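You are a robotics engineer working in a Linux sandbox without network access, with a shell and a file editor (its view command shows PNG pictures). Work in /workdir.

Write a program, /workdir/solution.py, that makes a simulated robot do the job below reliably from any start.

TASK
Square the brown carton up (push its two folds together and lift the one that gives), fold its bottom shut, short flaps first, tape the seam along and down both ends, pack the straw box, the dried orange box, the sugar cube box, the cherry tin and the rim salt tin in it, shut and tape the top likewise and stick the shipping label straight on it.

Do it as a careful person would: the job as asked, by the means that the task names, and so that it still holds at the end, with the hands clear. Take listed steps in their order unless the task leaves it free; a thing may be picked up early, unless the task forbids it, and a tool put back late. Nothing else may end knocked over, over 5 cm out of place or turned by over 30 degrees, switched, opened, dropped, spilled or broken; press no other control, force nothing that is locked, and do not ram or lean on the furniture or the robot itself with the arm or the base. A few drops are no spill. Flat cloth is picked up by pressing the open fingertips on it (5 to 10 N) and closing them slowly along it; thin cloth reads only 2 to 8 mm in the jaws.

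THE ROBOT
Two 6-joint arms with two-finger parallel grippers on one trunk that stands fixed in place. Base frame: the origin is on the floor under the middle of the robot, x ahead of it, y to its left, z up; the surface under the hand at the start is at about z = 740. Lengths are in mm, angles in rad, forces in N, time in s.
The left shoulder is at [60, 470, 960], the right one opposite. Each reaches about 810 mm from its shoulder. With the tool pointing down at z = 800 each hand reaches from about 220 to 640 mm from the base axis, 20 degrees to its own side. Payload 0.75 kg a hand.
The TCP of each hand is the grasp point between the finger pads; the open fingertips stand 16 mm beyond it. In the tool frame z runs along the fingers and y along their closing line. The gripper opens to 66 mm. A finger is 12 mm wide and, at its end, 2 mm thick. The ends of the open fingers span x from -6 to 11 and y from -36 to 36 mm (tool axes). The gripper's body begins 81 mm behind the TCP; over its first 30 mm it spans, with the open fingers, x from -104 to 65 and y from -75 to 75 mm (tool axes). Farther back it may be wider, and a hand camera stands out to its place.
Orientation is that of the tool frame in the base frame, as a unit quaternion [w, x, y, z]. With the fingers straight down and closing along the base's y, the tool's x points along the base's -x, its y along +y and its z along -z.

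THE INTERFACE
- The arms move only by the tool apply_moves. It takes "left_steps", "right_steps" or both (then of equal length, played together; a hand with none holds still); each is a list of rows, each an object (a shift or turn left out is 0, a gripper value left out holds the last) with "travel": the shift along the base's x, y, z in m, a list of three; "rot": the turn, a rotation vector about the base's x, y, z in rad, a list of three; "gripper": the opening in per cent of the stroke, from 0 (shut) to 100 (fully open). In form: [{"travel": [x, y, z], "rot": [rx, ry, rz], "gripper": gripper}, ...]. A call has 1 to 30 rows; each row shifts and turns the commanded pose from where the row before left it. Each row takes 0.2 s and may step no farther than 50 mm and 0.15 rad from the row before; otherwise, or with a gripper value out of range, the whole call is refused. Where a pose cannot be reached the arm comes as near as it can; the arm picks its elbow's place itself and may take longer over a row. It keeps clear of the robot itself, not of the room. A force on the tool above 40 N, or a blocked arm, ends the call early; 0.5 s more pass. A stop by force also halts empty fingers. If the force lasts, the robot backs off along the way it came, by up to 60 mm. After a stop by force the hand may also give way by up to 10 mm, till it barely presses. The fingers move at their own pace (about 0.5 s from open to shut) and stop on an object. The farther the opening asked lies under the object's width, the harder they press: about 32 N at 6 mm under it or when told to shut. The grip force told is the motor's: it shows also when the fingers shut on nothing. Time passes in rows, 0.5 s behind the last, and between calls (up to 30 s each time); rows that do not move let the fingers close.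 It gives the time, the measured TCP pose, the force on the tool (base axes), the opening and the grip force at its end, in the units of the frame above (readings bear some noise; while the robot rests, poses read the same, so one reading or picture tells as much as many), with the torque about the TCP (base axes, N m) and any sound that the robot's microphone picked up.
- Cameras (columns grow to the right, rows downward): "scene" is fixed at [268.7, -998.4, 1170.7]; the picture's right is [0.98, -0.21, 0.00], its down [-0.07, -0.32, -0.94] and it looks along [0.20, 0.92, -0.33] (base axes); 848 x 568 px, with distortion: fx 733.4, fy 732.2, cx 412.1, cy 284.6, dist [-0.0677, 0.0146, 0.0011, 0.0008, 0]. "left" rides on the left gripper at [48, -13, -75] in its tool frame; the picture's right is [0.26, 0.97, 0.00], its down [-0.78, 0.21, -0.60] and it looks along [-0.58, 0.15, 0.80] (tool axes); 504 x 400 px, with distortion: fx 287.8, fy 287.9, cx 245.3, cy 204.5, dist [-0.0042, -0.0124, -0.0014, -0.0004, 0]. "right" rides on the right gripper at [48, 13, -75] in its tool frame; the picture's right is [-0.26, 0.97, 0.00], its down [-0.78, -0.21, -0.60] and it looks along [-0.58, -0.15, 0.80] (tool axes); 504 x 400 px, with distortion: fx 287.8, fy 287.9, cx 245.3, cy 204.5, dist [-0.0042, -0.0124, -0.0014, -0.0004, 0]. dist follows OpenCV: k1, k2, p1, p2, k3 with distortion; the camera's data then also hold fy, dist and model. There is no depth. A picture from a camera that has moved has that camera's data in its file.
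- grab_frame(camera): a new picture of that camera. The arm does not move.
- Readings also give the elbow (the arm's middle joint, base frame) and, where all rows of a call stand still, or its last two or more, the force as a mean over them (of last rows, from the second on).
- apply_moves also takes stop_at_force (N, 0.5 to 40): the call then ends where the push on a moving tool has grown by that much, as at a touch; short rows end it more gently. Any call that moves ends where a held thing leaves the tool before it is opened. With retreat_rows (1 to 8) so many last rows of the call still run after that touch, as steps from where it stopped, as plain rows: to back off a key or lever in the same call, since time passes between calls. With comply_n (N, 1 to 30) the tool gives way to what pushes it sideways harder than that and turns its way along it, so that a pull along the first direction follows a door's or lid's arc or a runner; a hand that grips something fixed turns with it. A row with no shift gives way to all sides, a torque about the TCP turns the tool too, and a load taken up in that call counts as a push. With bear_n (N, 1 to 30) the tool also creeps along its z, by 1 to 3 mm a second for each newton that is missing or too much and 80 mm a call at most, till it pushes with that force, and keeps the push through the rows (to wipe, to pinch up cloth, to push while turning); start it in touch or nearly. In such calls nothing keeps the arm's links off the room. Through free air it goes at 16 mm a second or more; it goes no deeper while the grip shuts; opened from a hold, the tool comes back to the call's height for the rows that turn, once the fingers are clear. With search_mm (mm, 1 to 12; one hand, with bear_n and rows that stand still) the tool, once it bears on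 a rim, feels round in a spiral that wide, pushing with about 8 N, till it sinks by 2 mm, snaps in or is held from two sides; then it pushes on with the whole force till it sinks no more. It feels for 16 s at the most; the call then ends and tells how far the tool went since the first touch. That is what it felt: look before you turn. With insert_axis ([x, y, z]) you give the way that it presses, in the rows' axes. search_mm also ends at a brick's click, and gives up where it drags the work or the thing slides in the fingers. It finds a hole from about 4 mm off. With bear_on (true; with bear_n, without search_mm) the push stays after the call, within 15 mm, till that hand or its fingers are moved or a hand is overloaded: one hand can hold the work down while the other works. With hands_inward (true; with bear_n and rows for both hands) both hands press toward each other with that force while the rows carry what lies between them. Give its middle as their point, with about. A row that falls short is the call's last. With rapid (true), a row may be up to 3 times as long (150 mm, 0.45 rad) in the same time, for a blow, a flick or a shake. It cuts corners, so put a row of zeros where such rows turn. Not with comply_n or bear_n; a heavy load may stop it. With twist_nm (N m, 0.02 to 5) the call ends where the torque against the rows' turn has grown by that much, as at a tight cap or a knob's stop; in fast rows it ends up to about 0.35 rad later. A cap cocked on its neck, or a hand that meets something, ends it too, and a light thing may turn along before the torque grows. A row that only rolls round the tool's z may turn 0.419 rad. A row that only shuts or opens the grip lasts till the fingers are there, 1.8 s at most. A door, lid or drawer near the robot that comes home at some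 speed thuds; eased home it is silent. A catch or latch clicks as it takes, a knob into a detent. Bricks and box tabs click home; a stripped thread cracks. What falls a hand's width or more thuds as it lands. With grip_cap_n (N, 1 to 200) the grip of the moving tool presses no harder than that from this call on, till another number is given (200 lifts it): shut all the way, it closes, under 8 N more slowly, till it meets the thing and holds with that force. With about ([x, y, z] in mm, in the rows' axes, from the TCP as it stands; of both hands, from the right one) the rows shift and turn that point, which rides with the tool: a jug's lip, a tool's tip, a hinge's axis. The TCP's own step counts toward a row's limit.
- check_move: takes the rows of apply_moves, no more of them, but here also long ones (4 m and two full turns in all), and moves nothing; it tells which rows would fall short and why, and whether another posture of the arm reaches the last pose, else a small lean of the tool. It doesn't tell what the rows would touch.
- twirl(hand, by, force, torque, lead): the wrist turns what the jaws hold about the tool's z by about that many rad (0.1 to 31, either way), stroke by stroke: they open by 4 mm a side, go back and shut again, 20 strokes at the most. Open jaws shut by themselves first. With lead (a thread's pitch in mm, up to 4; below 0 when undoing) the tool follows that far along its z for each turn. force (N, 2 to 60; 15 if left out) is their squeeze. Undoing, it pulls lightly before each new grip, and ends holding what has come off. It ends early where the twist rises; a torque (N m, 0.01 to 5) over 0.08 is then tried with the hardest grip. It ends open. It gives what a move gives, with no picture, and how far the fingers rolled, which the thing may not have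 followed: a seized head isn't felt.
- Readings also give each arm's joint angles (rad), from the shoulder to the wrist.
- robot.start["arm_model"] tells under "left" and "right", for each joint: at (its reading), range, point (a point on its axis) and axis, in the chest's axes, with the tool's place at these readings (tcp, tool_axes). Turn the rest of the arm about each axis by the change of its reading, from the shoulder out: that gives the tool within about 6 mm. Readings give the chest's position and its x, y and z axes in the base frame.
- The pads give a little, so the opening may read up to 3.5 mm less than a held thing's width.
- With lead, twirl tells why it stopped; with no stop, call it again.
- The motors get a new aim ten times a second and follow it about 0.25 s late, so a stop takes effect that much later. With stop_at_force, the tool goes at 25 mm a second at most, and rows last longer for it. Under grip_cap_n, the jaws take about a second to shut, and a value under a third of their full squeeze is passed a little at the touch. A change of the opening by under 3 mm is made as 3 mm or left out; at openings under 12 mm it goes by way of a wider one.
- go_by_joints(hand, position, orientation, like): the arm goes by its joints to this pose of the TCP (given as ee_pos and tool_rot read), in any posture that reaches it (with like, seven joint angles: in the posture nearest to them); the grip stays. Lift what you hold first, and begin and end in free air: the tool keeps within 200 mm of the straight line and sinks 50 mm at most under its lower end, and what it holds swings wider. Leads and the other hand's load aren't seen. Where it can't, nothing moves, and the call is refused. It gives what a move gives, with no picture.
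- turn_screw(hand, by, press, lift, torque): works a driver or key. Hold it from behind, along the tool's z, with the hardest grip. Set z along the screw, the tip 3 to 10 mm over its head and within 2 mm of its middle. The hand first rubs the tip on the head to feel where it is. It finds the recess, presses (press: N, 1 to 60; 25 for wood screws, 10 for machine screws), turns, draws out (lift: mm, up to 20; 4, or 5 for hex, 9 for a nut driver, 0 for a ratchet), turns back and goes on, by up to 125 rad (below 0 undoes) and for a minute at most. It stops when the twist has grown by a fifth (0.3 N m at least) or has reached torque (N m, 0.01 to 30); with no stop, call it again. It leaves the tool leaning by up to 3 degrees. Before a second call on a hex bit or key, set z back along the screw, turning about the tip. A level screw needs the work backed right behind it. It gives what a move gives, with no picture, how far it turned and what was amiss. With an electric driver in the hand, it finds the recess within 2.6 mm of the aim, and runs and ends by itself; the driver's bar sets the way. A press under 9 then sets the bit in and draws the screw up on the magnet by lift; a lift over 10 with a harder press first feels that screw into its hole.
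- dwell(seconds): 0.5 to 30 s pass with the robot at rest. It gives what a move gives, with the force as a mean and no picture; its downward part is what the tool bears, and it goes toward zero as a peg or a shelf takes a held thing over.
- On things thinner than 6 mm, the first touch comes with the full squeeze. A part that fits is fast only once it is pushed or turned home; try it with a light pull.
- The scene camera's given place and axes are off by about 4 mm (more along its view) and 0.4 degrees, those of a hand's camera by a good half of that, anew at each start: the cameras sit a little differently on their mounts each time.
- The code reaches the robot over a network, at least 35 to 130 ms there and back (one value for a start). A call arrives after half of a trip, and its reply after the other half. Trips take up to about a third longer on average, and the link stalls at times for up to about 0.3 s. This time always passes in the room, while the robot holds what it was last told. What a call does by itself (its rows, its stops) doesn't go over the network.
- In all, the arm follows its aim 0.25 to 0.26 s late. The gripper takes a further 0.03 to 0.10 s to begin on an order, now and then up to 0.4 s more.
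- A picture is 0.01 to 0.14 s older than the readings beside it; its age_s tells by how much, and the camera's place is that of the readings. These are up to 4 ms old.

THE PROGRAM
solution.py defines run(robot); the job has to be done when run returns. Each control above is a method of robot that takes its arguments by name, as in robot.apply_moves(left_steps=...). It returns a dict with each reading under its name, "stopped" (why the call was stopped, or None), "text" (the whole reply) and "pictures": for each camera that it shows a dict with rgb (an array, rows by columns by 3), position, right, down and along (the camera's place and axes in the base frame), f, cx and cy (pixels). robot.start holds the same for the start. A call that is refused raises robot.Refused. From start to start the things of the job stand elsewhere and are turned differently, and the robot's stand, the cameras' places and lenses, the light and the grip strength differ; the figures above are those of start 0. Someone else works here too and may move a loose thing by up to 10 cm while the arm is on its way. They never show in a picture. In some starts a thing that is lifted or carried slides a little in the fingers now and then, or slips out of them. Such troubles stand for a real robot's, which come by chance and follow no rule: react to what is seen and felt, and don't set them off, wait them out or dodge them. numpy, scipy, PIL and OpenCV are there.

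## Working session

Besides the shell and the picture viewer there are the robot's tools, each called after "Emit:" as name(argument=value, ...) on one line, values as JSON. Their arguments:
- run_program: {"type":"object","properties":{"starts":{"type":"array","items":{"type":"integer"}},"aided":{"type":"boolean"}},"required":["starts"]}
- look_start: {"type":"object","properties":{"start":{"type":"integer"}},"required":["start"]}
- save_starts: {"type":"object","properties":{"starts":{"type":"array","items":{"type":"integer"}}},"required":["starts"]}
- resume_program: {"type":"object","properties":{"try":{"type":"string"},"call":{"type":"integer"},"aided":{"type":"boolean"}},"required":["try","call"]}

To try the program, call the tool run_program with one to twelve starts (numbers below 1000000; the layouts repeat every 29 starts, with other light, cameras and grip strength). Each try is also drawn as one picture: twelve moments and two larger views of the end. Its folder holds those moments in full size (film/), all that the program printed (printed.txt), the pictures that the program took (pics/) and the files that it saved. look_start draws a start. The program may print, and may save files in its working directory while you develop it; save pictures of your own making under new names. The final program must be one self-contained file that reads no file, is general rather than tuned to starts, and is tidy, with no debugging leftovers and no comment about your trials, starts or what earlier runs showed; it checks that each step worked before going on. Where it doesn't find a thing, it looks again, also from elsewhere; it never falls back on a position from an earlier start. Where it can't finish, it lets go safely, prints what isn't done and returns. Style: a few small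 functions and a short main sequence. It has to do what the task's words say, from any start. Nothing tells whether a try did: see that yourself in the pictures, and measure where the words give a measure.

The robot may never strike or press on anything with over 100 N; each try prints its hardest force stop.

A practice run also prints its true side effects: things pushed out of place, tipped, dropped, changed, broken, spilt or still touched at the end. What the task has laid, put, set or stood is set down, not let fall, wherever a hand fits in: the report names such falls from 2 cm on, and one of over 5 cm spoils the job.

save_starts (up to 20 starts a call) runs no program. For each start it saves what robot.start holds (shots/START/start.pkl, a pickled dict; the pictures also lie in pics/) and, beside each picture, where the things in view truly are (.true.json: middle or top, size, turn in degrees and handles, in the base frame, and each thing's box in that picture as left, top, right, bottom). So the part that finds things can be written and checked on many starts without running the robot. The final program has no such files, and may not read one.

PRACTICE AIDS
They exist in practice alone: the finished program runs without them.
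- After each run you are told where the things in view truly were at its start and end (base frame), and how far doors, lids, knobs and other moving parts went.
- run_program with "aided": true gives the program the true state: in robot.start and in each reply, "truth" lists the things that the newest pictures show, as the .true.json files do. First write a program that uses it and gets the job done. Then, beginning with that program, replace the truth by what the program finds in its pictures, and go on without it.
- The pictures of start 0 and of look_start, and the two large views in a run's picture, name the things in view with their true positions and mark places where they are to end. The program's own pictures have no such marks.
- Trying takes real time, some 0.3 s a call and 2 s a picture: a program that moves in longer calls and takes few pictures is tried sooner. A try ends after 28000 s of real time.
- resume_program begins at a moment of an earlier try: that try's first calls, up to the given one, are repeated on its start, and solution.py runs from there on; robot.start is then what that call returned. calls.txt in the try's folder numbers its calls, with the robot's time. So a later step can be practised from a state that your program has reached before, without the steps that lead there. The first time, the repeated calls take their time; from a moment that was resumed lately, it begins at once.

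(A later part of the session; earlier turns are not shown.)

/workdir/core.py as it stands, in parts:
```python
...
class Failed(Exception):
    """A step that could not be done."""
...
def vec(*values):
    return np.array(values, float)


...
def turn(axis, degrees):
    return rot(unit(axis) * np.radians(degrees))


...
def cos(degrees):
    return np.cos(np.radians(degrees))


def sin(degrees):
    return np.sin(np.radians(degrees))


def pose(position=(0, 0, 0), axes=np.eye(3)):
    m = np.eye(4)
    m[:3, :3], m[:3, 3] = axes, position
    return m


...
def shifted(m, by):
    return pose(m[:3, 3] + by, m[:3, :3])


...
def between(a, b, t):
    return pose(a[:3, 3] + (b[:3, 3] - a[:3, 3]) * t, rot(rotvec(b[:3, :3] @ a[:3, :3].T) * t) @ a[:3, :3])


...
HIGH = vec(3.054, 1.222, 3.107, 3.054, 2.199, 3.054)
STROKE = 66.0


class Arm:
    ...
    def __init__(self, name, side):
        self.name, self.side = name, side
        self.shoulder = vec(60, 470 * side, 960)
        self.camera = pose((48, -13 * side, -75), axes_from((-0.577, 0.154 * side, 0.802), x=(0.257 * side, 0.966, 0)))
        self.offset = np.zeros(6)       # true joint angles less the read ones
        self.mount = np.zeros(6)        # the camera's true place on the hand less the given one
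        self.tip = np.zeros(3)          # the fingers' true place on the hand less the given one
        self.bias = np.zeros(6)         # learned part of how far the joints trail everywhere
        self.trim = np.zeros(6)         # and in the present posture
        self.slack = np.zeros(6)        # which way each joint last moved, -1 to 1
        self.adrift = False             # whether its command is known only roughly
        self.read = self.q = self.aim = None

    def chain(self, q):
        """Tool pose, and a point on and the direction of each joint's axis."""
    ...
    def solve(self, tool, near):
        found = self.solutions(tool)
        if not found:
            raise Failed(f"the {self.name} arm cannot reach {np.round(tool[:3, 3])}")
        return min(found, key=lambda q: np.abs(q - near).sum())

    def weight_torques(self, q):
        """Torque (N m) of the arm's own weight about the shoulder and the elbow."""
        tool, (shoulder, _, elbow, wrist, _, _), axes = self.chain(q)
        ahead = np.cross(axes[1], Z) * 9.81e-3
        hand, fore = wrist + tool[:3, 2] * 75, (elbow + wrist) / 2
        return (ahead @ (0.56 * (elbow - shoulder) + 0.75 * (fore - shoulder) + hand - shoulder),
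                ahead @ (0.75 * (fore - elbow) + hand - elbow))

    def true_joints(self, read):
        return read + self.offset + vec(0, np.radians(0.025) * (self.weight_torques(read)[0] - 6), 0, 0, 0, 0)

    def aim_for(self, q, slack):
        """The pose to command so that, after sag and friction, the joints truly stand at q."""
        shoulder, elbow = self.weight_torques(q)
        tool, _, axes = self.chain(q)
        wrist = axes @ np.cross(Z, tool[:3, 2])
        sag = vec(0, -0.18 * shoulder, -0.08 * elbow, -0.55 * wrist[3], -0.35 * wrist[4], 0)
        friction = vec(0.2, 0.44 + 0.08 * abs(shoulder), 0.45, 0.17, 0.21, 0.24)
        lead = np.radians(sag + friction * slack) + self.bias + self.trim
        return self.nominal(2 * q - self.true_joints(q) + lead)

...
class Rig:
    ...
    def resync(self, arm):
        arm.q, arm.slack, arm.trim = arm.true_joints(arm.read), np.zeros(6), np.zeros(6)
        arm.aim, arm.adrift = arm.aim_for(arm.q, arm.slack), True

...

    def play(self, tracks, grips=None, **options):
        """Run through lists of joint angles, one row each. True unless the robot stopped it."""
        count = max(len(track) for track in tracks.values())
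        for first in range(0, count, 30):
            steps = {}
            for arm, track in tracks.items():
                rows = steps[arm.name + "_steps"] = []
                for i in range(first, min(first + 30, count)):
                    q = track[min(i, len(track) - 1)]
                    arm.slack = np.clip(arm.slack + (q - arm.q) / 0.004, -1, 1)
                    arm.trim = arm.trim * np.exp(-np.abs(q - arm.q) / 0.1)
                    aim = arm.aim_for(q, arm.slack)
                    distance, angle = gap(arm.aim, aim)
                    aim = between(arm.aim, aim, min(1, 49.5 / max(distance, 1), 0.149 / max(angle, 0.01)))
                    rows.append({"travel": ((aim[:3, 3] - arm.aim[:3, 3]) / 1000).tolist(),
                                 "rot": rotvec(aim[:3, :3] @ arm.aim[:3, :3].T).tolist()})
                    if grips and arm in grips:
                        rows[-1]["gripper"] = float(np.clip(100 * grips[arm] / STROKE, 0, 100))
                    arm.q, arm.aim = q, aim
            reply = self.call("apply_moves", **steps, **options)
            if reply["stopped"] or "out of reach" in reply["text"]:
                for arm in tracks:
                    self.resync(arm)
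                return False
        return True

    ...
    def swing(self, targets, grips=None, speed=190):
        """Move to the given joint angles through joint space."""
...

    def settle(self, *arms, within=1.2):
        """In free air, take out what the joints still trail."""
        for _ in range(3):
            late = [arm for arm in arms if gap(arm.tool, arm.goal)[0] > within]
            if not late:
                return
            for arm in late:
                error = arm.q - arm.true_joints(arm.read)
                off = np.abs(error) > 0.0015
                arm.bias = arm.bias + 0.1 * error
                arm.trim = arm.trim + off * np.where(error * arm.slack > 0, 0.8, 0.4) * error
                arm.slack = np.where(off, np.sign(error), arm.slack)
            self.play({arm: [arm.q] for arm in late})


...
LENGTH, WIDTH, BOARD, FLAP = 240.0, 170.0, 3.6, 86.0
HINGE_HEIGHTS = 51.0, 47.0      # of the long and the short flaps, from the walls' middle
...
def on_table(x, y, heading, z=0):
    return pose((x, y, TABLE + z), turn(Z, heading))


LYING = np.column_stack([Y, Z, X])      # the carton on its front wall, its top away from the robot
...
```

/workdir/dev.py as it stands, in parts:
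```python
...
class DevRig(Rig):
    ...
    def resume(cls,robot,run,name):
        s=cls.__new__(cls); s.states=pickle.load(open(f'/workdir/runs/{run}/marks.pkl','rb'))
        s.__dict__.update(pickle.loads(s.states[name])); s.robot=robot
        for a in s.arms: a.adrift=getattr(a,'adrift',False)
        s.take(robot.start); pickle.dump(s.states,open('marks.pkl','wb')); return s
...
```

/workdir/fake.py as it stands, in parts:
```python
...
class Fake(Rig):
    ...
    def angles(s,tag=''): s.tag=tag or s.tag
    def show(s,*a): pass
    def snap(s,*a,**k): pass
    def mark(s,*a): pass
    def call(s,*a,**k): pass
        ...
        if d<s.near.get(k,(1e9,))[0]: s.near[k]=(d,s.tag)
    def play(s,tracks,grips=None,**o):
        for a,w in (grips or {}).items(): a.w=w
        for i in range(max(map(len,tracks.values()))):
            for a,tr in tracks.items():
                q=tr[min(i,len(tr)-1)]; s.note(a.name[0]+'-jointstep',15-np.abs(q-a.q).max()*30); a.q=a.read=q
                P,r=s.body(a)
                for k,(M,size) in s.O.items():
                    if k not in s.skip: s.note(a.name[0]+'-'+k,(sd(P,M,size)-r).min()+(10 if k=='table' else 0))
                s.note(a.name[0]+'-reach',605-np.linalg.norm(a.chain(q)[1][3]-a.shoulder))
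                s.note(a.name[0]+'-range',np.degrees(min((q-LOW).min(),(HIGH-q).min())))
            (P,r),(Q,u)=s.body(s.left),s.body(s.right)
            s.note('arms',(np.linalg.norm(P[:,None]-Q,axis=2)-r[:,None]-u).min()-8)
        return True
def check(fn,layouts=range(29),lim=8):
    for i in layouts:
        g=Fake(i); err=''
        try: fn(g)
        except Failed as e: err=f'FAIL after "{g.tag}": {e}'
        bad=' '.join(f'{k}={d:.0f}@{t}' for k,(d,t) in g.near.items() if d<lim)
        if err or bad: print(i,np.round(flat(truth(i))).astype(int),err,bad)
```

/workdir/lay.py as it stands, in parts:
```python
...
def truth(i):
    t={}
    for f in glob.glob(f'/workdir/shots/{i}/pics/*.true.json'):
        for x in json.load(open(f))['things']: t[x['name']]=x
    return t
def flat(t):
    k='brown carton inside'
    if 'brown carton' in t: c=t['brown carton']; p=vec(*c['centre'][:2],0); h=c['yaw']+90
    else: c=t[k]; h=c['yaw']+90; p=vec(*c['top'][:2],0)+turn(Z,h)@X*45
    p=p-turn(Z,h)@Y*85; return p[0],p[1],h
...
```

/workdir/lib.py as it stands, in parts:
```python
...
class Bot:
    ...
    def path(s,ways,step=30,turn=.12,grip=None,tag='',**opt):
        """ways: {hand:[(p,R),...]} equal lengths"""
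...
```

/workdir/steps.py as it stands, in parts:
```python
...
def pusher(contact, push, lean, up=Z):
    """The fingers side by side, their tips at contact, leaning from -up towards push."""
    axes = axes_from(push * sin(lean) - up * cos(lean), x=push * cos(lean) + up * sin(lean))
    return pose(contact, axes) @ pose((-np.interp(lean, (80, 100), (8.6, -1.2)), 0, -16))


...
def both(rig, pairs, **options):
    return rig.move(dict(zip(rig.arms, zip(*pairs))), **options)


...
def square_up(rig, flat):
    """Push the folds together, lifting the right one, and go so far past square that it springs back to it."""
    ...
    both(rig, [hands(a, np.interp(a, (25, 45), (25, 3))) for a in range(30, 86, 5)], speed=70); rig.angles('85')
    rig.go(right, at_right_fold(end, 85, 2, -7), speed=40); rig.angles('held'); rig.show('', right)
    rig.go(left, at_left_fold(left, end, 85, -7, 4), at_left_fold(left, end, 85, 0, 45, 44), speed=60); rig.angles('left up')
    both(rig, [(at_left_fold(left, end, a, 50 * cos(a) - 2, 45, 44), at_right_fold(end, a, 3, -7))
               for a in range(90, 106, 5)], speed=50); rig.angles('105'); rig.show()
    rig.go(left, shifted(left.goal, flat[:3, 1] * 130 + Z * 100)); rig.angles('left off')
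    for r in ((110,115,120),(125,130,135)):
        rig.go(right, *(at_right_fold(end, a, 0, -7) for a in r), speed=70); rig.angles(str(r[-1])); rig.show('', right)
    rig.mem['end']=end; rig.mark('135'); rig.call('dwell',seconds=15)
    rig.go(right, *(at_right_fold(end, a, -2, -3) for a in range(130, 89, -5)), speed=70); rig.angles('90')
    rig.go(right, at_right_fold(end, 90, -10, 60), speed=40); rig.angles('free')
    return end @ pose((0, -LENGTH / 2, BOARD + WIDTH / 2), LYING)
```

```bash
cd /workdir
python - <<'EOF'
s=open('core.py').read()
s=s.replace("STROKE = 66.0\n","SOFTNESS = vec(0.33, 0.33, 0.25, 0.7, 0.4, 3.0)     # of the joints, in degrees per N m\nSTROKE = 66.0\n")
s=s.replace("        self.adrift = False             # whether","        self.load = np.zeros(3)         # the force that the tool is to exert\n        self.adrift = False             # whether")
s=s.replace('''after sag and friction, the joints truly stand at q."""
        shoulder, elbow = self.weight_torques(q)
        tool, _, axes = self.chain(q)''','''after sag, friction and load, the joints truly stand at q."""
        shoulder, elbow = self.weight_torques(q)
        tool, points, axes = self.chain(q)''')
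s=s.replace("        lead = np.radians(sag + friction * slack) + self.bias + self.trim","        strain = SOFTNESS * (np.cross(axes, tool[:3, 3] - points) @ self.load) / 1000\n        lead = np.radians(sag + friction * slack + strain) + self.bias + self.trim")
s=s.replace('''    def play(self, tracks, grips=None, **options):
        """Run through lists of joint angles, one row each. True unless the robot stopped it."""
        count = max(len(track) for track in tracks.values())''','''    def play(self, tracks, grips=None, loads=None, **options):
        """Run through lists of joint angles, one row each, easing into the loads. True unless it was stopped."""
        count = max(len(track) for track in tracks.values())''')
s=s.replace("                    aim = arm.aim_for(q, arm.slack)\n                    distance","                    if loads and arm in loads:\n                        arm.load = arm.load + (loads[arm] - arm.load) / (count - i)\n                    aim = arm.aim_for(q, arm.slack)\n                    distance")
s=s.replace("        arm.q, arm.slack, arm.trim = arm.true_joints(arm.read), np.zeros(6), np.zeros(6)","        arm.q, arm.slack, arm.trim, arm.load = arm.true_joints(arm.read), np.zeros(6), np.zeros(6), np.zeros(3)")
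s=s.replace('''    def settle(self''','''    def bear(self, loads, rows=4):
        """Where the tools stand, come to exert these forces."""
        return self.play({arm: [arm.q] * rows for arm in loads}, loads=loads)

    def settle(self''')
open('core.py','w').write(s)
s=open('dev.py').read()
s=s.replace("a.adrift=getattr(a,'adrift',False)","a.adrift=getattr(a,'adrift',False); a.load=getattr(a,'load',np.zeros(3))")
open('dev.py','w').write(s)
s=open('fake.py').read()
s=s.replace("def play(s,tracks,grips=None,**o):","def play(s,tracks,grips=None,loads=None,**o):")
open('fake.py','w').write(s)
s=open('steps.py').read()
s=s.replace("rig.mem['end']=end; rig.mark('135'); rig.call('dwell',seconds=15)","rig.call('dwell', seconds=10)")
s+='''

def on_wall(carton, normal, up, lean, gap=0, at=(0, 0, 0)):
    """The open fingertips on the wall with this outward normal, the hand leaning towards up (carton's axes)."""
    reach = abs(normal @ vec(LENGTH, WIDTH, 0)) / 2 + BOARD + gap
    return carton @ pusher(normal * reach + at, -normal, lean, up)


def squeeze(carton, normal, force, arms):
    return {arm: carton[:3, :3] @ normal * -arm.side * force for arm in arms}


def stand_up(rig, lying, upright):
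    """Take the lying carton by its short walls and stand it on its top flaps."""
    def hands(carton, gap=0):
        return [on_wall(carton, X * arm.side, Y * cos(60) - Z * sin(60), 60, gap, Y * 36) for arm in rig.arms]

    wide = hands(lying, 25)
    rig.swing({arm: arm.solve(shifted(tool, Z * 170), arm.q) for arm, tool in zip(rig.arms, wide)},
              {arm: STROKE for arm in rig.arms})
    both(rig, [wide, hands(lying, 10)])
    rig.settle(*rig.arms); rig.angles('near')
    both(rig, [hands(lying)], speed=30)
    rig.bear(squeeze(lying, X, 13, rig.arms)); rig.angles('grip'); rig.show()
    high = shifted(lying, Z * 95), shifted(upright, Z * 45)
    both(rig, [hands(high[0])], speed=80); rig.angles('lifted')
    both(rig, [hands(between(*high, t)) for t in np.linspace(0, 1, 10)[1:]], loads=squeeze(upright, X, 13, rig.arms)); rig.angles('turned'); rig.show(); rig.snap()
    both(rig, [hands(shifted(upright, -Z * 2))], speed=50); rig.angles('down'); rig.show()
    rig.bear(squeeze(upright, X, 0, rig.arms))
    both(rig, [hands(upright, 25), hands(shifted(upright, Z * 170), 40)]); rig.angles('free')


def standing(x, y, heading, inverted=True):
    """The carton on its open top flaps, or on its shut bottom."""
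    if inverted:
        return on_table(x, y, heading, HINGE_HEIGHTS[0] + FLAP) @ pose(axes=turn(Y, 90) @ LYING)
    return on_table(x, y, heading, HINGE_HEIGHTS[0] + BOARD) @ pose(axes=turn(Z, 90))
'''
open('steps.py','w').write(s)
EOF
cat > t1.py <<'EOF'
from fake import *
from steps import *
def fn(g):
    C=square_up(g,g.F); g.near={}
    x,y,h=flat(truth(g.i)); stand_up(g,C,standing(x,y-30,h))
check(fn)
EOF
python t1.py
cat > solution.py <<'EOF'
import sys; sys.path.insert(0,'/workdir')
from dev import *
from steps import *
def run(robot):
    g=DevRig.resume(robot,'047_start0','square'); L,R=g.arms
    x,y,h=g.mem['place']; U=standing(x-10,y,15); g.mem['U']=U
    stand_up(g,g.mem['C0'],U); g.snap(); g.angles(); g.mark('stood')
EOF
```

```text
5 [378  64  15]  l-jointstep=-76@lifted
6 [ 421 -137   13]  l-jointstep=-74@lifted l-range=5@lifted
9 [525 100   0] FAIL after "turned": the right arm cannot reach [561. -72. 904.] r-reach=8@lifted r-range=6@lifted
11 [396 -64  27] FAIL after "down": the right arm cannot reach [ 510. -238. 1026.] l-jointstep=-73@lifted l-range=6@lifted
12 [ 461 -132  -15] FAIL after "lifted": the left arm cannot reach [532.  -9. 941.] 
13 [443 -10  16]  l-jointstep=-75@lifted r-reach=4@down
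17 [422  30 -18]  l-reach=4@down r-jointstep=-79@free r-range=5@free
23 [434 -36  10]  l-jointstep=-79@free l-range=5@free
25 [435  43  15]  l-jointstep=-79@free l-range=5@free r-reach=6@down
28 [385 -13   7]  l-jointstep=-79@free l-range=5@free
```

Emit:
resume_program(try="047_start0", call=64, aided=true)

```text
start 0: the program crashed; ended at 176 s after 13 calls; force stops 0; side effects: kit carton back top is still touched; picture: runs/048_start0/film.png
truly, at the start (base frame, mm): brown carton middle [475.0, 35.0, 742.0], turned -90.0 degrees; straw box middle [310.0, 156.0, 753.0], turned -89.0 degrees; brown carton inside top [430.0, 35.0, 828.0], turned -90.0 degrees; dried orange box middle [402.0, 339.0, 757.0], turned -90.0 degrees; sugar cube box middle [507.0, 465.0, 755.0], turned -127.0 degrees; cherry tin middle [587.0, 300.0, 760.0], turned 159.0 degrees; rim salt tin middle [646.0, 207.0, 754.0], turned -94.0 degrees; shipping label middle [565.0, -505.0, 815.0], turned -90.0 degrees; brown carton left bottom flap middle [385.0, 70.0, 749.0], turned to 0.0 degrees (shut 90.0, open 0.0); brown carton left wall middle [475.0, 70.0, 749.0], turned to 2.0 degrees (shut 90.0, open 0.0); brown carton front bottom flap middle [381.0, 35.0, 742.0], turned to 0.0 degrees (shut 90.0, open 0.0); brown carton back bottom flap middle [381.0, -135.0, 752.0], turned to 0.0 degrees (shut 90.0, open 0.0); brown carton right bottom flap middle [385.0, -170.0, 745.0], turned to -0.0 degrees (shut 90.0, open 0.0); brown carton left top flap middle [565.0, 70.0, 749.0], turned to 0.0 degrees (shut 90.0, open 0.0); brown carton back wall middle [475.0, -135.0, 752.0], turned to 178.0 degrees (shut 90.0, open 0.0); brown carton front top flap middle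 [569.0, 35.0, 742.0], turned to 0.0 degrees (shut 90.0, open 0.0)
truly, at the end (base frame, mm): brown carton middle [433.0, -42.0, 742.0], turned -86.0 degrees; straw box middle [310.0, 156.0, 753.0], turned -89.0 degrees; dried orange box middle [402.0, 339.0, 757.0], turned -90.0 degrees; sugar cube box middle [507.0, 465.0, 755.0], turned -127.0 degrees; cherry tin middle [587.0, 300.0, 760.0], turned 159.0 degrees; rim salt tin middle [646.0, 207.0, 754.0], turned -94.0 degrees; shipping label middle [565.0, -505.0, 815.0], turned -90.0 degrees; brown carton back top flap middle [536.0, -170.0, 847.0], turned to 3.2 degrees (shut 90.0, open 0.0); brown carton right top flap middle [536.0, -224.0, 793.0], turned to -1.6 degrees (shut 90.0, open 0.0); brown carton back wall middle [442.0, -176.0, 850.0], turned to 142.3 degrees (shut 90.0, open 0.0); brown carton left wall middle [430.0, 12.0, 797.0], turned to 37.7 degrees (shut 90.0, open 0.0); brown carton left top flap middle [519.0, 18.0, 797.0], turned to 0.0 degrees (shut 90.0, open 0.0); brown carton right wall middle [446.0, -230.0, 794.0], turned to 37.7 degrees (shut 90.0, open 0.0); brown carton left bottom flap middle [340.0, 6.0, 797.0], turned to -0.0 degrees (shut 90.0, open 0.0); brown carton back bottom flap middle [349.0, -182.0, 850.0], turned to 0.0 degrees (shut 90.0, open 0.0); brown carton front top flap middle [527.0, -35.0, 742.0], turned to 0.9 degrees (shut 90.0, open 0.0)
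truly, parts that move: brown carton left bottom flap turns from 90 (shut) to 0 (open) degrees: 0 at the start, 0 to 0 on the way, -0 at the end; brown carton left wall turns from 90 (shut) to 0 (open) degrees: 2 at the start, 2 to 135 on the way, 37.7 at the end; brown carton front bottom flap turns from 90 (shut) to 0 (open) degrees: 0 at the start, 0 to 0 on the way, 0 at the end; brown carton back bottom flap turns from 90 (shut) to 0 (open) degrees: 0 at the start, 0 to 0 on the way, 0 at the end; brown carton right bottom flap turns from 90 (shut) to 0 (open) degrees: -0 at the start, -0 to -0 on the way, 0 at the end; brown carton left top flap turns from 90 (shut) to 0 (open) degrees: 0 at the start, 0 to 0 on the way, 0 at the end; brown carton back wall turns from 90 (shut) to 0 (open) degrees: 178 at the start, 45 to 178 on the way, 142.3 at the end; brown carton front top flap turns from 90 (shut) to 0 (open) degrees: 0 at the start, 0 to 1.1 on the way, 0.9 at the end
#70 near front [474.0, -67.0, 742.0] -93.0 0 in [430.0, -65.0, 828.0] -93.0 lw=93.5 rw=93.5
#72 grip front [477.0, -69.0, 742.0] -93.0 0 in [432.0, -67.0, 829.0] -93.0 lw=91.2 rw=91.2
#72  l p[480  75 866] e[ 1.1 -0.5  1.3] er[ 0.  -0.   0.1] F[-7 20  3] w65.9 q[ 0.6  0.7  1.9  2.4  0.8 -0.7]
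#72  r p[ 482 -209  868] e[ 3.5 -0.7  3.5] er[ 0.1 -0.6 -0.5] F[ -5 -17   1] w65.9 q[ 0.2  0.5  2.1  2.2  1.1 -0.7]
#73 lifted front [473.0, -70.0, 835.0] -93.0 0 in [429.0, -68.0, 921.0] -93.0 lw=91.8 rw=91.8
#74 turned front [455.0, -69.0, 742.0] -93.0 0 in [411.0, -67.0, 829.0] -93.0 kT=8 lw=84.1 rw=84.1
#74  l p[461  83 931] e[ -6.1 -11.5   8.1] er[-1.1 -0.6 -1.1] F[-9  2  1] w65.9 q[0.5 0.6 1.6 1.4 1.  1.7]
#74  r p[ 530 -160  935] e[-10.5  19.5  12.1] er[ 2.2 -0.8  1.8] F[-7 -4  6] w65.9 q[0.2 1.1 0.6 1.2 1.8 1.9]
#76 down front [434.0, -43.0, 742.0] -86.0 0 in [389.0, -46.0, 829.0] -86.0 kT=4 lw=41.1 rT=-2 rw=41.1
#76  l p[462  84 883] e[ -5.3 -10.8   7.9] er[-1.1 -0.4 -0.9] F[-1  0  3] w65.9 q[0.5 0.7 1.6 1.5 1.  1.6]
#76  r p[ 529 -160  880] e[-12.1  18.8   4.6] er[ 1.3 -0.3  2.1] F[5 0 3] w65.9 q[0.2 1.1 0.7 1.1 1.8 1.8]
Traceback (most recent call last):
  File "solution.py", line 7, in run
    stand_up(g,g.mem['C0'],U); g.snap(); g.angles(); g.mark('stood')
    ~~~~~~~~^^^^^^^^^^^^^^^^^
  File "/workdir/steps.py", line 107, in stand_up
    both(rig, [hands(upright, 25), hands(shifted(upright, Z * 170), 40)]); rig.angles('free')
    ~~~~^^^^^^^^^^^^^^^^^^^^^^^^^^^^^^^^^^^^^^^^^^^^^^^^^^^^^^^^^^^^^^^^^
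  File "/workdir/steps.py", line 38, in both
    return rig.move(dict(zip(rig.arms, zip(*pairs))), **options)
           ~~~~~~~~^^^^^^^^^^^^^^^^^^^^^^^^^^^^^^^^^^^^^^^^^^^^^
  File "/workdir/core.py", line 263, in move
    tracks[arm].append(arm.solve(between(start, end, (i + 1) / count), tracks[arm][-1]))
                       ~~~~~~~~~^^^^^^^^^^^^^^^^^^^^^^^^^^^^^^^^^^^^^^^^^^^^^^^^^^^^^^^
  File "/workdir/core.py", line 145, in solve
    raise Failed(f"the {self.name} arm cannot reach {np.round(tool[:3, 3])}")
core.Failed: the right arm cannot reach [ 544. -191.  876.]
```

```bash
cd /workdir && python - <<'EOF'
s=open('steps.py').read()
old=s[s.index("    both(rig, [hands(between(*high, t)) for t"):s.index("    both(rig, [hands(shifted(upright, -Z * 2))]")]
s=s.replace(old,"""    for t in np.linspace(0, 1, 10)[1:]:
        both(rig, [hands(between(*high, t))], loads=squeeze(between(*high, t), X, 13, rig.arms)); rig.angles('turned'); rig.show(); rig.snap()
        if rig.truth['brown carton inside']['top'][2]<830 and t<.5: raise Failed('x')
""")
open('steps.py','w').write(s)
s=open('solution.py').read()
open('solution.py','w').write(s.replace('y,15)','y,0)'))
EOF
```

```text
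(no output)
```

Emit:
resume_program(try="047_start0", call=64, aided=true)

```text
start 0: the program ran to its end; ended at 184 s after 30 calls; force stops 0; side effects: none; picture: runs/049_start0/film.png
truly, at the start (base frame, mm): brown carton middle [475.0, 35.0, 742.0], turned -90.0 degrees; straw box middle [310.0, 156.0, 753.0], turned -89.0 degrees; brown carton inside top [430.0, 35.0, 828.0], turned -90.0 degrees; dried orange box middle [402.0, 339.0, 757.0], turned -90.0 degrees; sugar cube box middle [507.0, 465.0, 755.0], turned -127.0 degrees; cherry tin middle [587.0, 300.0, 760.0], turned 159.0 degrees; rim salt tin middle [646.0, 207.0, 754.0], turned -94.0 degrees; shipping label middle [565.0, -505.0, 815.0], turned -90.0 degrees; brown carton left bottom flap middle [385.0, 70.0, 749.0], turned to 0.0 degrees (shut 90.0, open 0.0); brown carton left wall middle [475.0, 70.0, 749.0], turned to 2.0 degrees (shut 90.0, open 0.0); brown carton front bottom flap middle [381.0, 35.0, 742.0], turned to 0.0 degrees (shut 90.0, open 0.0); brown carton back bottom flap middle [381.0, -135.0, 752.0], turned to 0.0 degrees (shut 90.0, open 0.0); brown carton right bottom flap middle [385.0, -170.0, 745.0], turned to -0.0 degrees (shut 90.0, open 0.0); brown carton left top flap middle [565.0, 70.0, 749.0], turned to 0.0 degrees (shut 90.0, open 0.0); brown carton back wall middle [475.0, -135.0, 752.0], turned to 178.0 degrees (shut 90.0, open 0.0); brown carton front top flap middle [569.0, 35.0, 742.0], turned to 0.0 degrees (shut 90.0, open 0.0)
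truly, at the end (base frame, mm): brown carton middle [438.0, -33.0, 742.0], turned -81.0 degrees; straw box middle [310.0, 156.0, 753.0], turned -89.0 degrees; cherry tin middle [587.0, 300.0, 760.0], turned 159.0 degrees; rim salt tin middle [646.0, 207.0, 754.0], turned -94.0 degrees; shipping label middle [565.0, -505.0, 815.0], turned -90.0 degrees; brown carton back top flap middle [530.0, -16.0, 914.0], turned to 1.6 degrees (shut 90.0, open 0.0); brown carton back wall middle [437.0, -30.0, 915.0], turned to 89.1 degrees (shut 90.0, open 0.0); brown carton left top flap middle [507.0, 109.0, 829.0], turned to -9.2 degrees (shut 90.0, open 0.0); brown carton left wall middle [420.0, 89.0, 829.0], turned to 90.9 degrees (shut 90.0, open 0.0); brown carton right wall middle [456.0, -152.0, 829.0], turned to 90.9 degrees (shut 90.0, open 0.0); brown carton right top flap middle [545.0, -139.0, 829.0], turned to 0.0 degrees (shut 90.0, open 0.0); brown carton right bottom flap middle [367.0, -165.0, 829.0], turned to -0.0 degrees (shut 90.0, open 0.0); brown carton back bottom flap middle [345.0, -44.0, 915.0], turned to 0.2 degrees (shut 90.0, open 0.0); brown carton left bottom flap middle [331.0, 76.0, 829.0], turned to -0.0 degrees (shut 90.0, open 0.0); red tape gun middle [514.0, -363.0, 769.0], turned 5.0 degrees; brown carton front top flap middle [531.0, -19.0, 743.0], turned to 1.0 degrees (shut 90.0, open 0.0)
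truly, parts that move: brown carton left bottom flap turns from 90 (shut) to 0 (open) degrees: 0 at the start, 0 to 0 on the way, -0 at the end; brown carton left wall turns from 90 (shut) to 0 (open) degrees: 2 at the start, 2 to 94.1 on the way, 90.9 at the end; brown carton front bottom flap turns from 90 (shut) to 0 (open) degrees: 0 at the start, 0 to 0 on the way, 0 at the end; brown carton back bottom flap turns from 90 (shut) to 0 (open) degrees: 0 at the start, 0 to 0.2 on the way, 0.2 at the end; brown carton right bottom flap turns from 90 (shut) to 0 (open) degrees: -0 at the start, -0 to -0 on the way, -0 at the end; brown carton left top flap turns from 90 (shut) to 0 (open) degrees: 0 at the start, -9.2 to 1.5 on the way, -9.2 at the end; brown carton back wall turns from 90 (shut) to 0 (open) degrees: 178 at the start, 85.9 to 178 on the way, 89.1 at the end; brown carton front top flap turns from 90 (shut) to 0 (open) degrees: 0 at the start, 0 to 4.8 on the way, 1 at the end
0.7 -0.2  2. ] F[-9  0  0] w65.9 q[0.3 0.3 1.9 1.5 0.9 0.4]
#79 turned front [430.0, -38.0, 742.0] -81.0 0 in [430.0, -66.0, 923.0] -93.0 lw=83.0 rw=83.0
#79  l p[486  67 958] e[-12.2 -15.1   6.9] er[-0.9 -0.3 -1.6] F[-10   4   0] w65.9 q[0.5 0.5 1.6 1.4 0.8 0.9]
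#79  r p[ 487 -188  953] e[-10.2  14.4   2.1] er[1.  0.1 1.9] F[-9 -1  1] w65.9 q[0.2 0.4 1.8 1.4 1.  0.7]
#81 turned front [430.0, -38.0, 742.0] -81.0 0 in [430.0, -66.0, 923.0] -93.0 lw=83.0 rw=83.0
#81  l p[489  67 952] e[-12.2 -16.7   5.7] er[-1.   0.1 -1.8] F[-9  3  1] w65.9 q[0.5 0.6 1.5 1.3 0.9 1.2]
#81  r p[ 491 -185  949] e[-9.8 15.   2.6] er[0.9 0.1 1.6] F[-11  -2   0] w65.9 q[0.2 0.4 1.7 1.3 1.1 0.9]
#83 turned front [430.0, -38.0, 742.0] -81.0 0 in [430.0, -66.0, 923.0] -93.0 lw=83.0 rw=83.0
#83  l p[492  70 947] e[-11.6 -15.5   6. ] er[-1.1 -0.3 -1.5] F[-11   4   0] w65.9 q[0.5 0.6 1.4 1.2 1.  1.3]
#83  r p[ 494 -183  944] e[-9.4 15.3  2.8] er[ 0.9 -0.2  1.8] F[-9 -1  2] w65.9 q[0.2 0.5 1.6 1.3 1.2 1.1]
#85 turned front [430.0, -38.0, 742.0] -81.0 0 in [430.0, -66.0, 923.0] -93.0 lw=83.0 rw=83.0
#85  l p[493  71 942] e[-12.1 -15.9   6.8] er[-0.9 -0.2 -1.5] F[-12   5   2] w65.9 q[0.5 0.7 1.3 1.2 1.1 1.5]
#85  r p[ 496 -181  939] e[-9.1 15.6  4. ] er[ 1.  -0.1  1.3] F[-10  -2   0] w65.9 q[0.2 0.6 1.5 1.2 1.3 1.3]
#87 turned front [430.0, -38.0, 742.0] -81.0 0 in [430.0, -66.0, 923.0] -93.0 kT=1 lw=83.0 rw=83.0
#87  l p[495  72 937] e[-10.5 -16.1   7.9] er[-1.2 -0.5 -1.6] F[-11   5   2] w65.9 q[0.4 0.7 1.2 1.2 1.2 1.7]
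#87  r p[ 497 -179  933] e[-9.  16.1  4. ] er[ 0.8 -0.1  1.4] F[-12  -2   2] w65.9 q[0.2 0.6 1.4 1.2 1.4 1.5]
#89 turned front [430.0, -38.0, 742.0] -81.0 0 in [430.0, -66.0, 923.0] -93.0 kT=6 lw=83.6 rw=83.6
#89  l p[496  74 938] e[ -8.9 -16.   15.2] er[-1.9 -1.1 -1.2] F[-10   3   5] w65.9 q[0.4 0.8 1.1 1.2 1.3 1.8]
#89  r p[ 500 -179  934] e[-5.7 14.7 11.8] er[ 1.7 -1.5  1.2] F[-12  -2   6] w65.5 q[0.2 0.7 1.4 1.2 1.4 1.6]
#91 down front [430.0, -38.0, 746.0] -81.0 4 in [430.0, -66.0, 923.0] -93.0 kT=7 fT=4 lT=2 lw=83.2 rw=83.2
#91  l p[508  75 929] e[  3.  -15.1  53.7] er[-5.5 -5.3 -0.6] F[ 0  4 24] w65.1 q[0.4 0.8 1.1 1.3 1.3 1.7]
#91  r p[ 511 -179  928] e[ 5.5 15.  52.8] er[ 5.4 -5.8  0.3] F[-2 -6 31] w64.4 q[0.2 0.7 1.4 1.3 1.4 1.5]
#93 free front [438.0, -33.0, 742.0] -81.0 0 in [430.0, -66.0, 923.0] -93.0 kT=2 fT=1 lT=-9 lw=90.9 rw=90.9
#94  front [438.0, -33.0, 742.0] -81.0 0 in [430.0, -66.0, 923.0] -93.0 kT=2 fT=1 lT=-9 lw=90.9 rw=90.9
== mark stood at call 94
```

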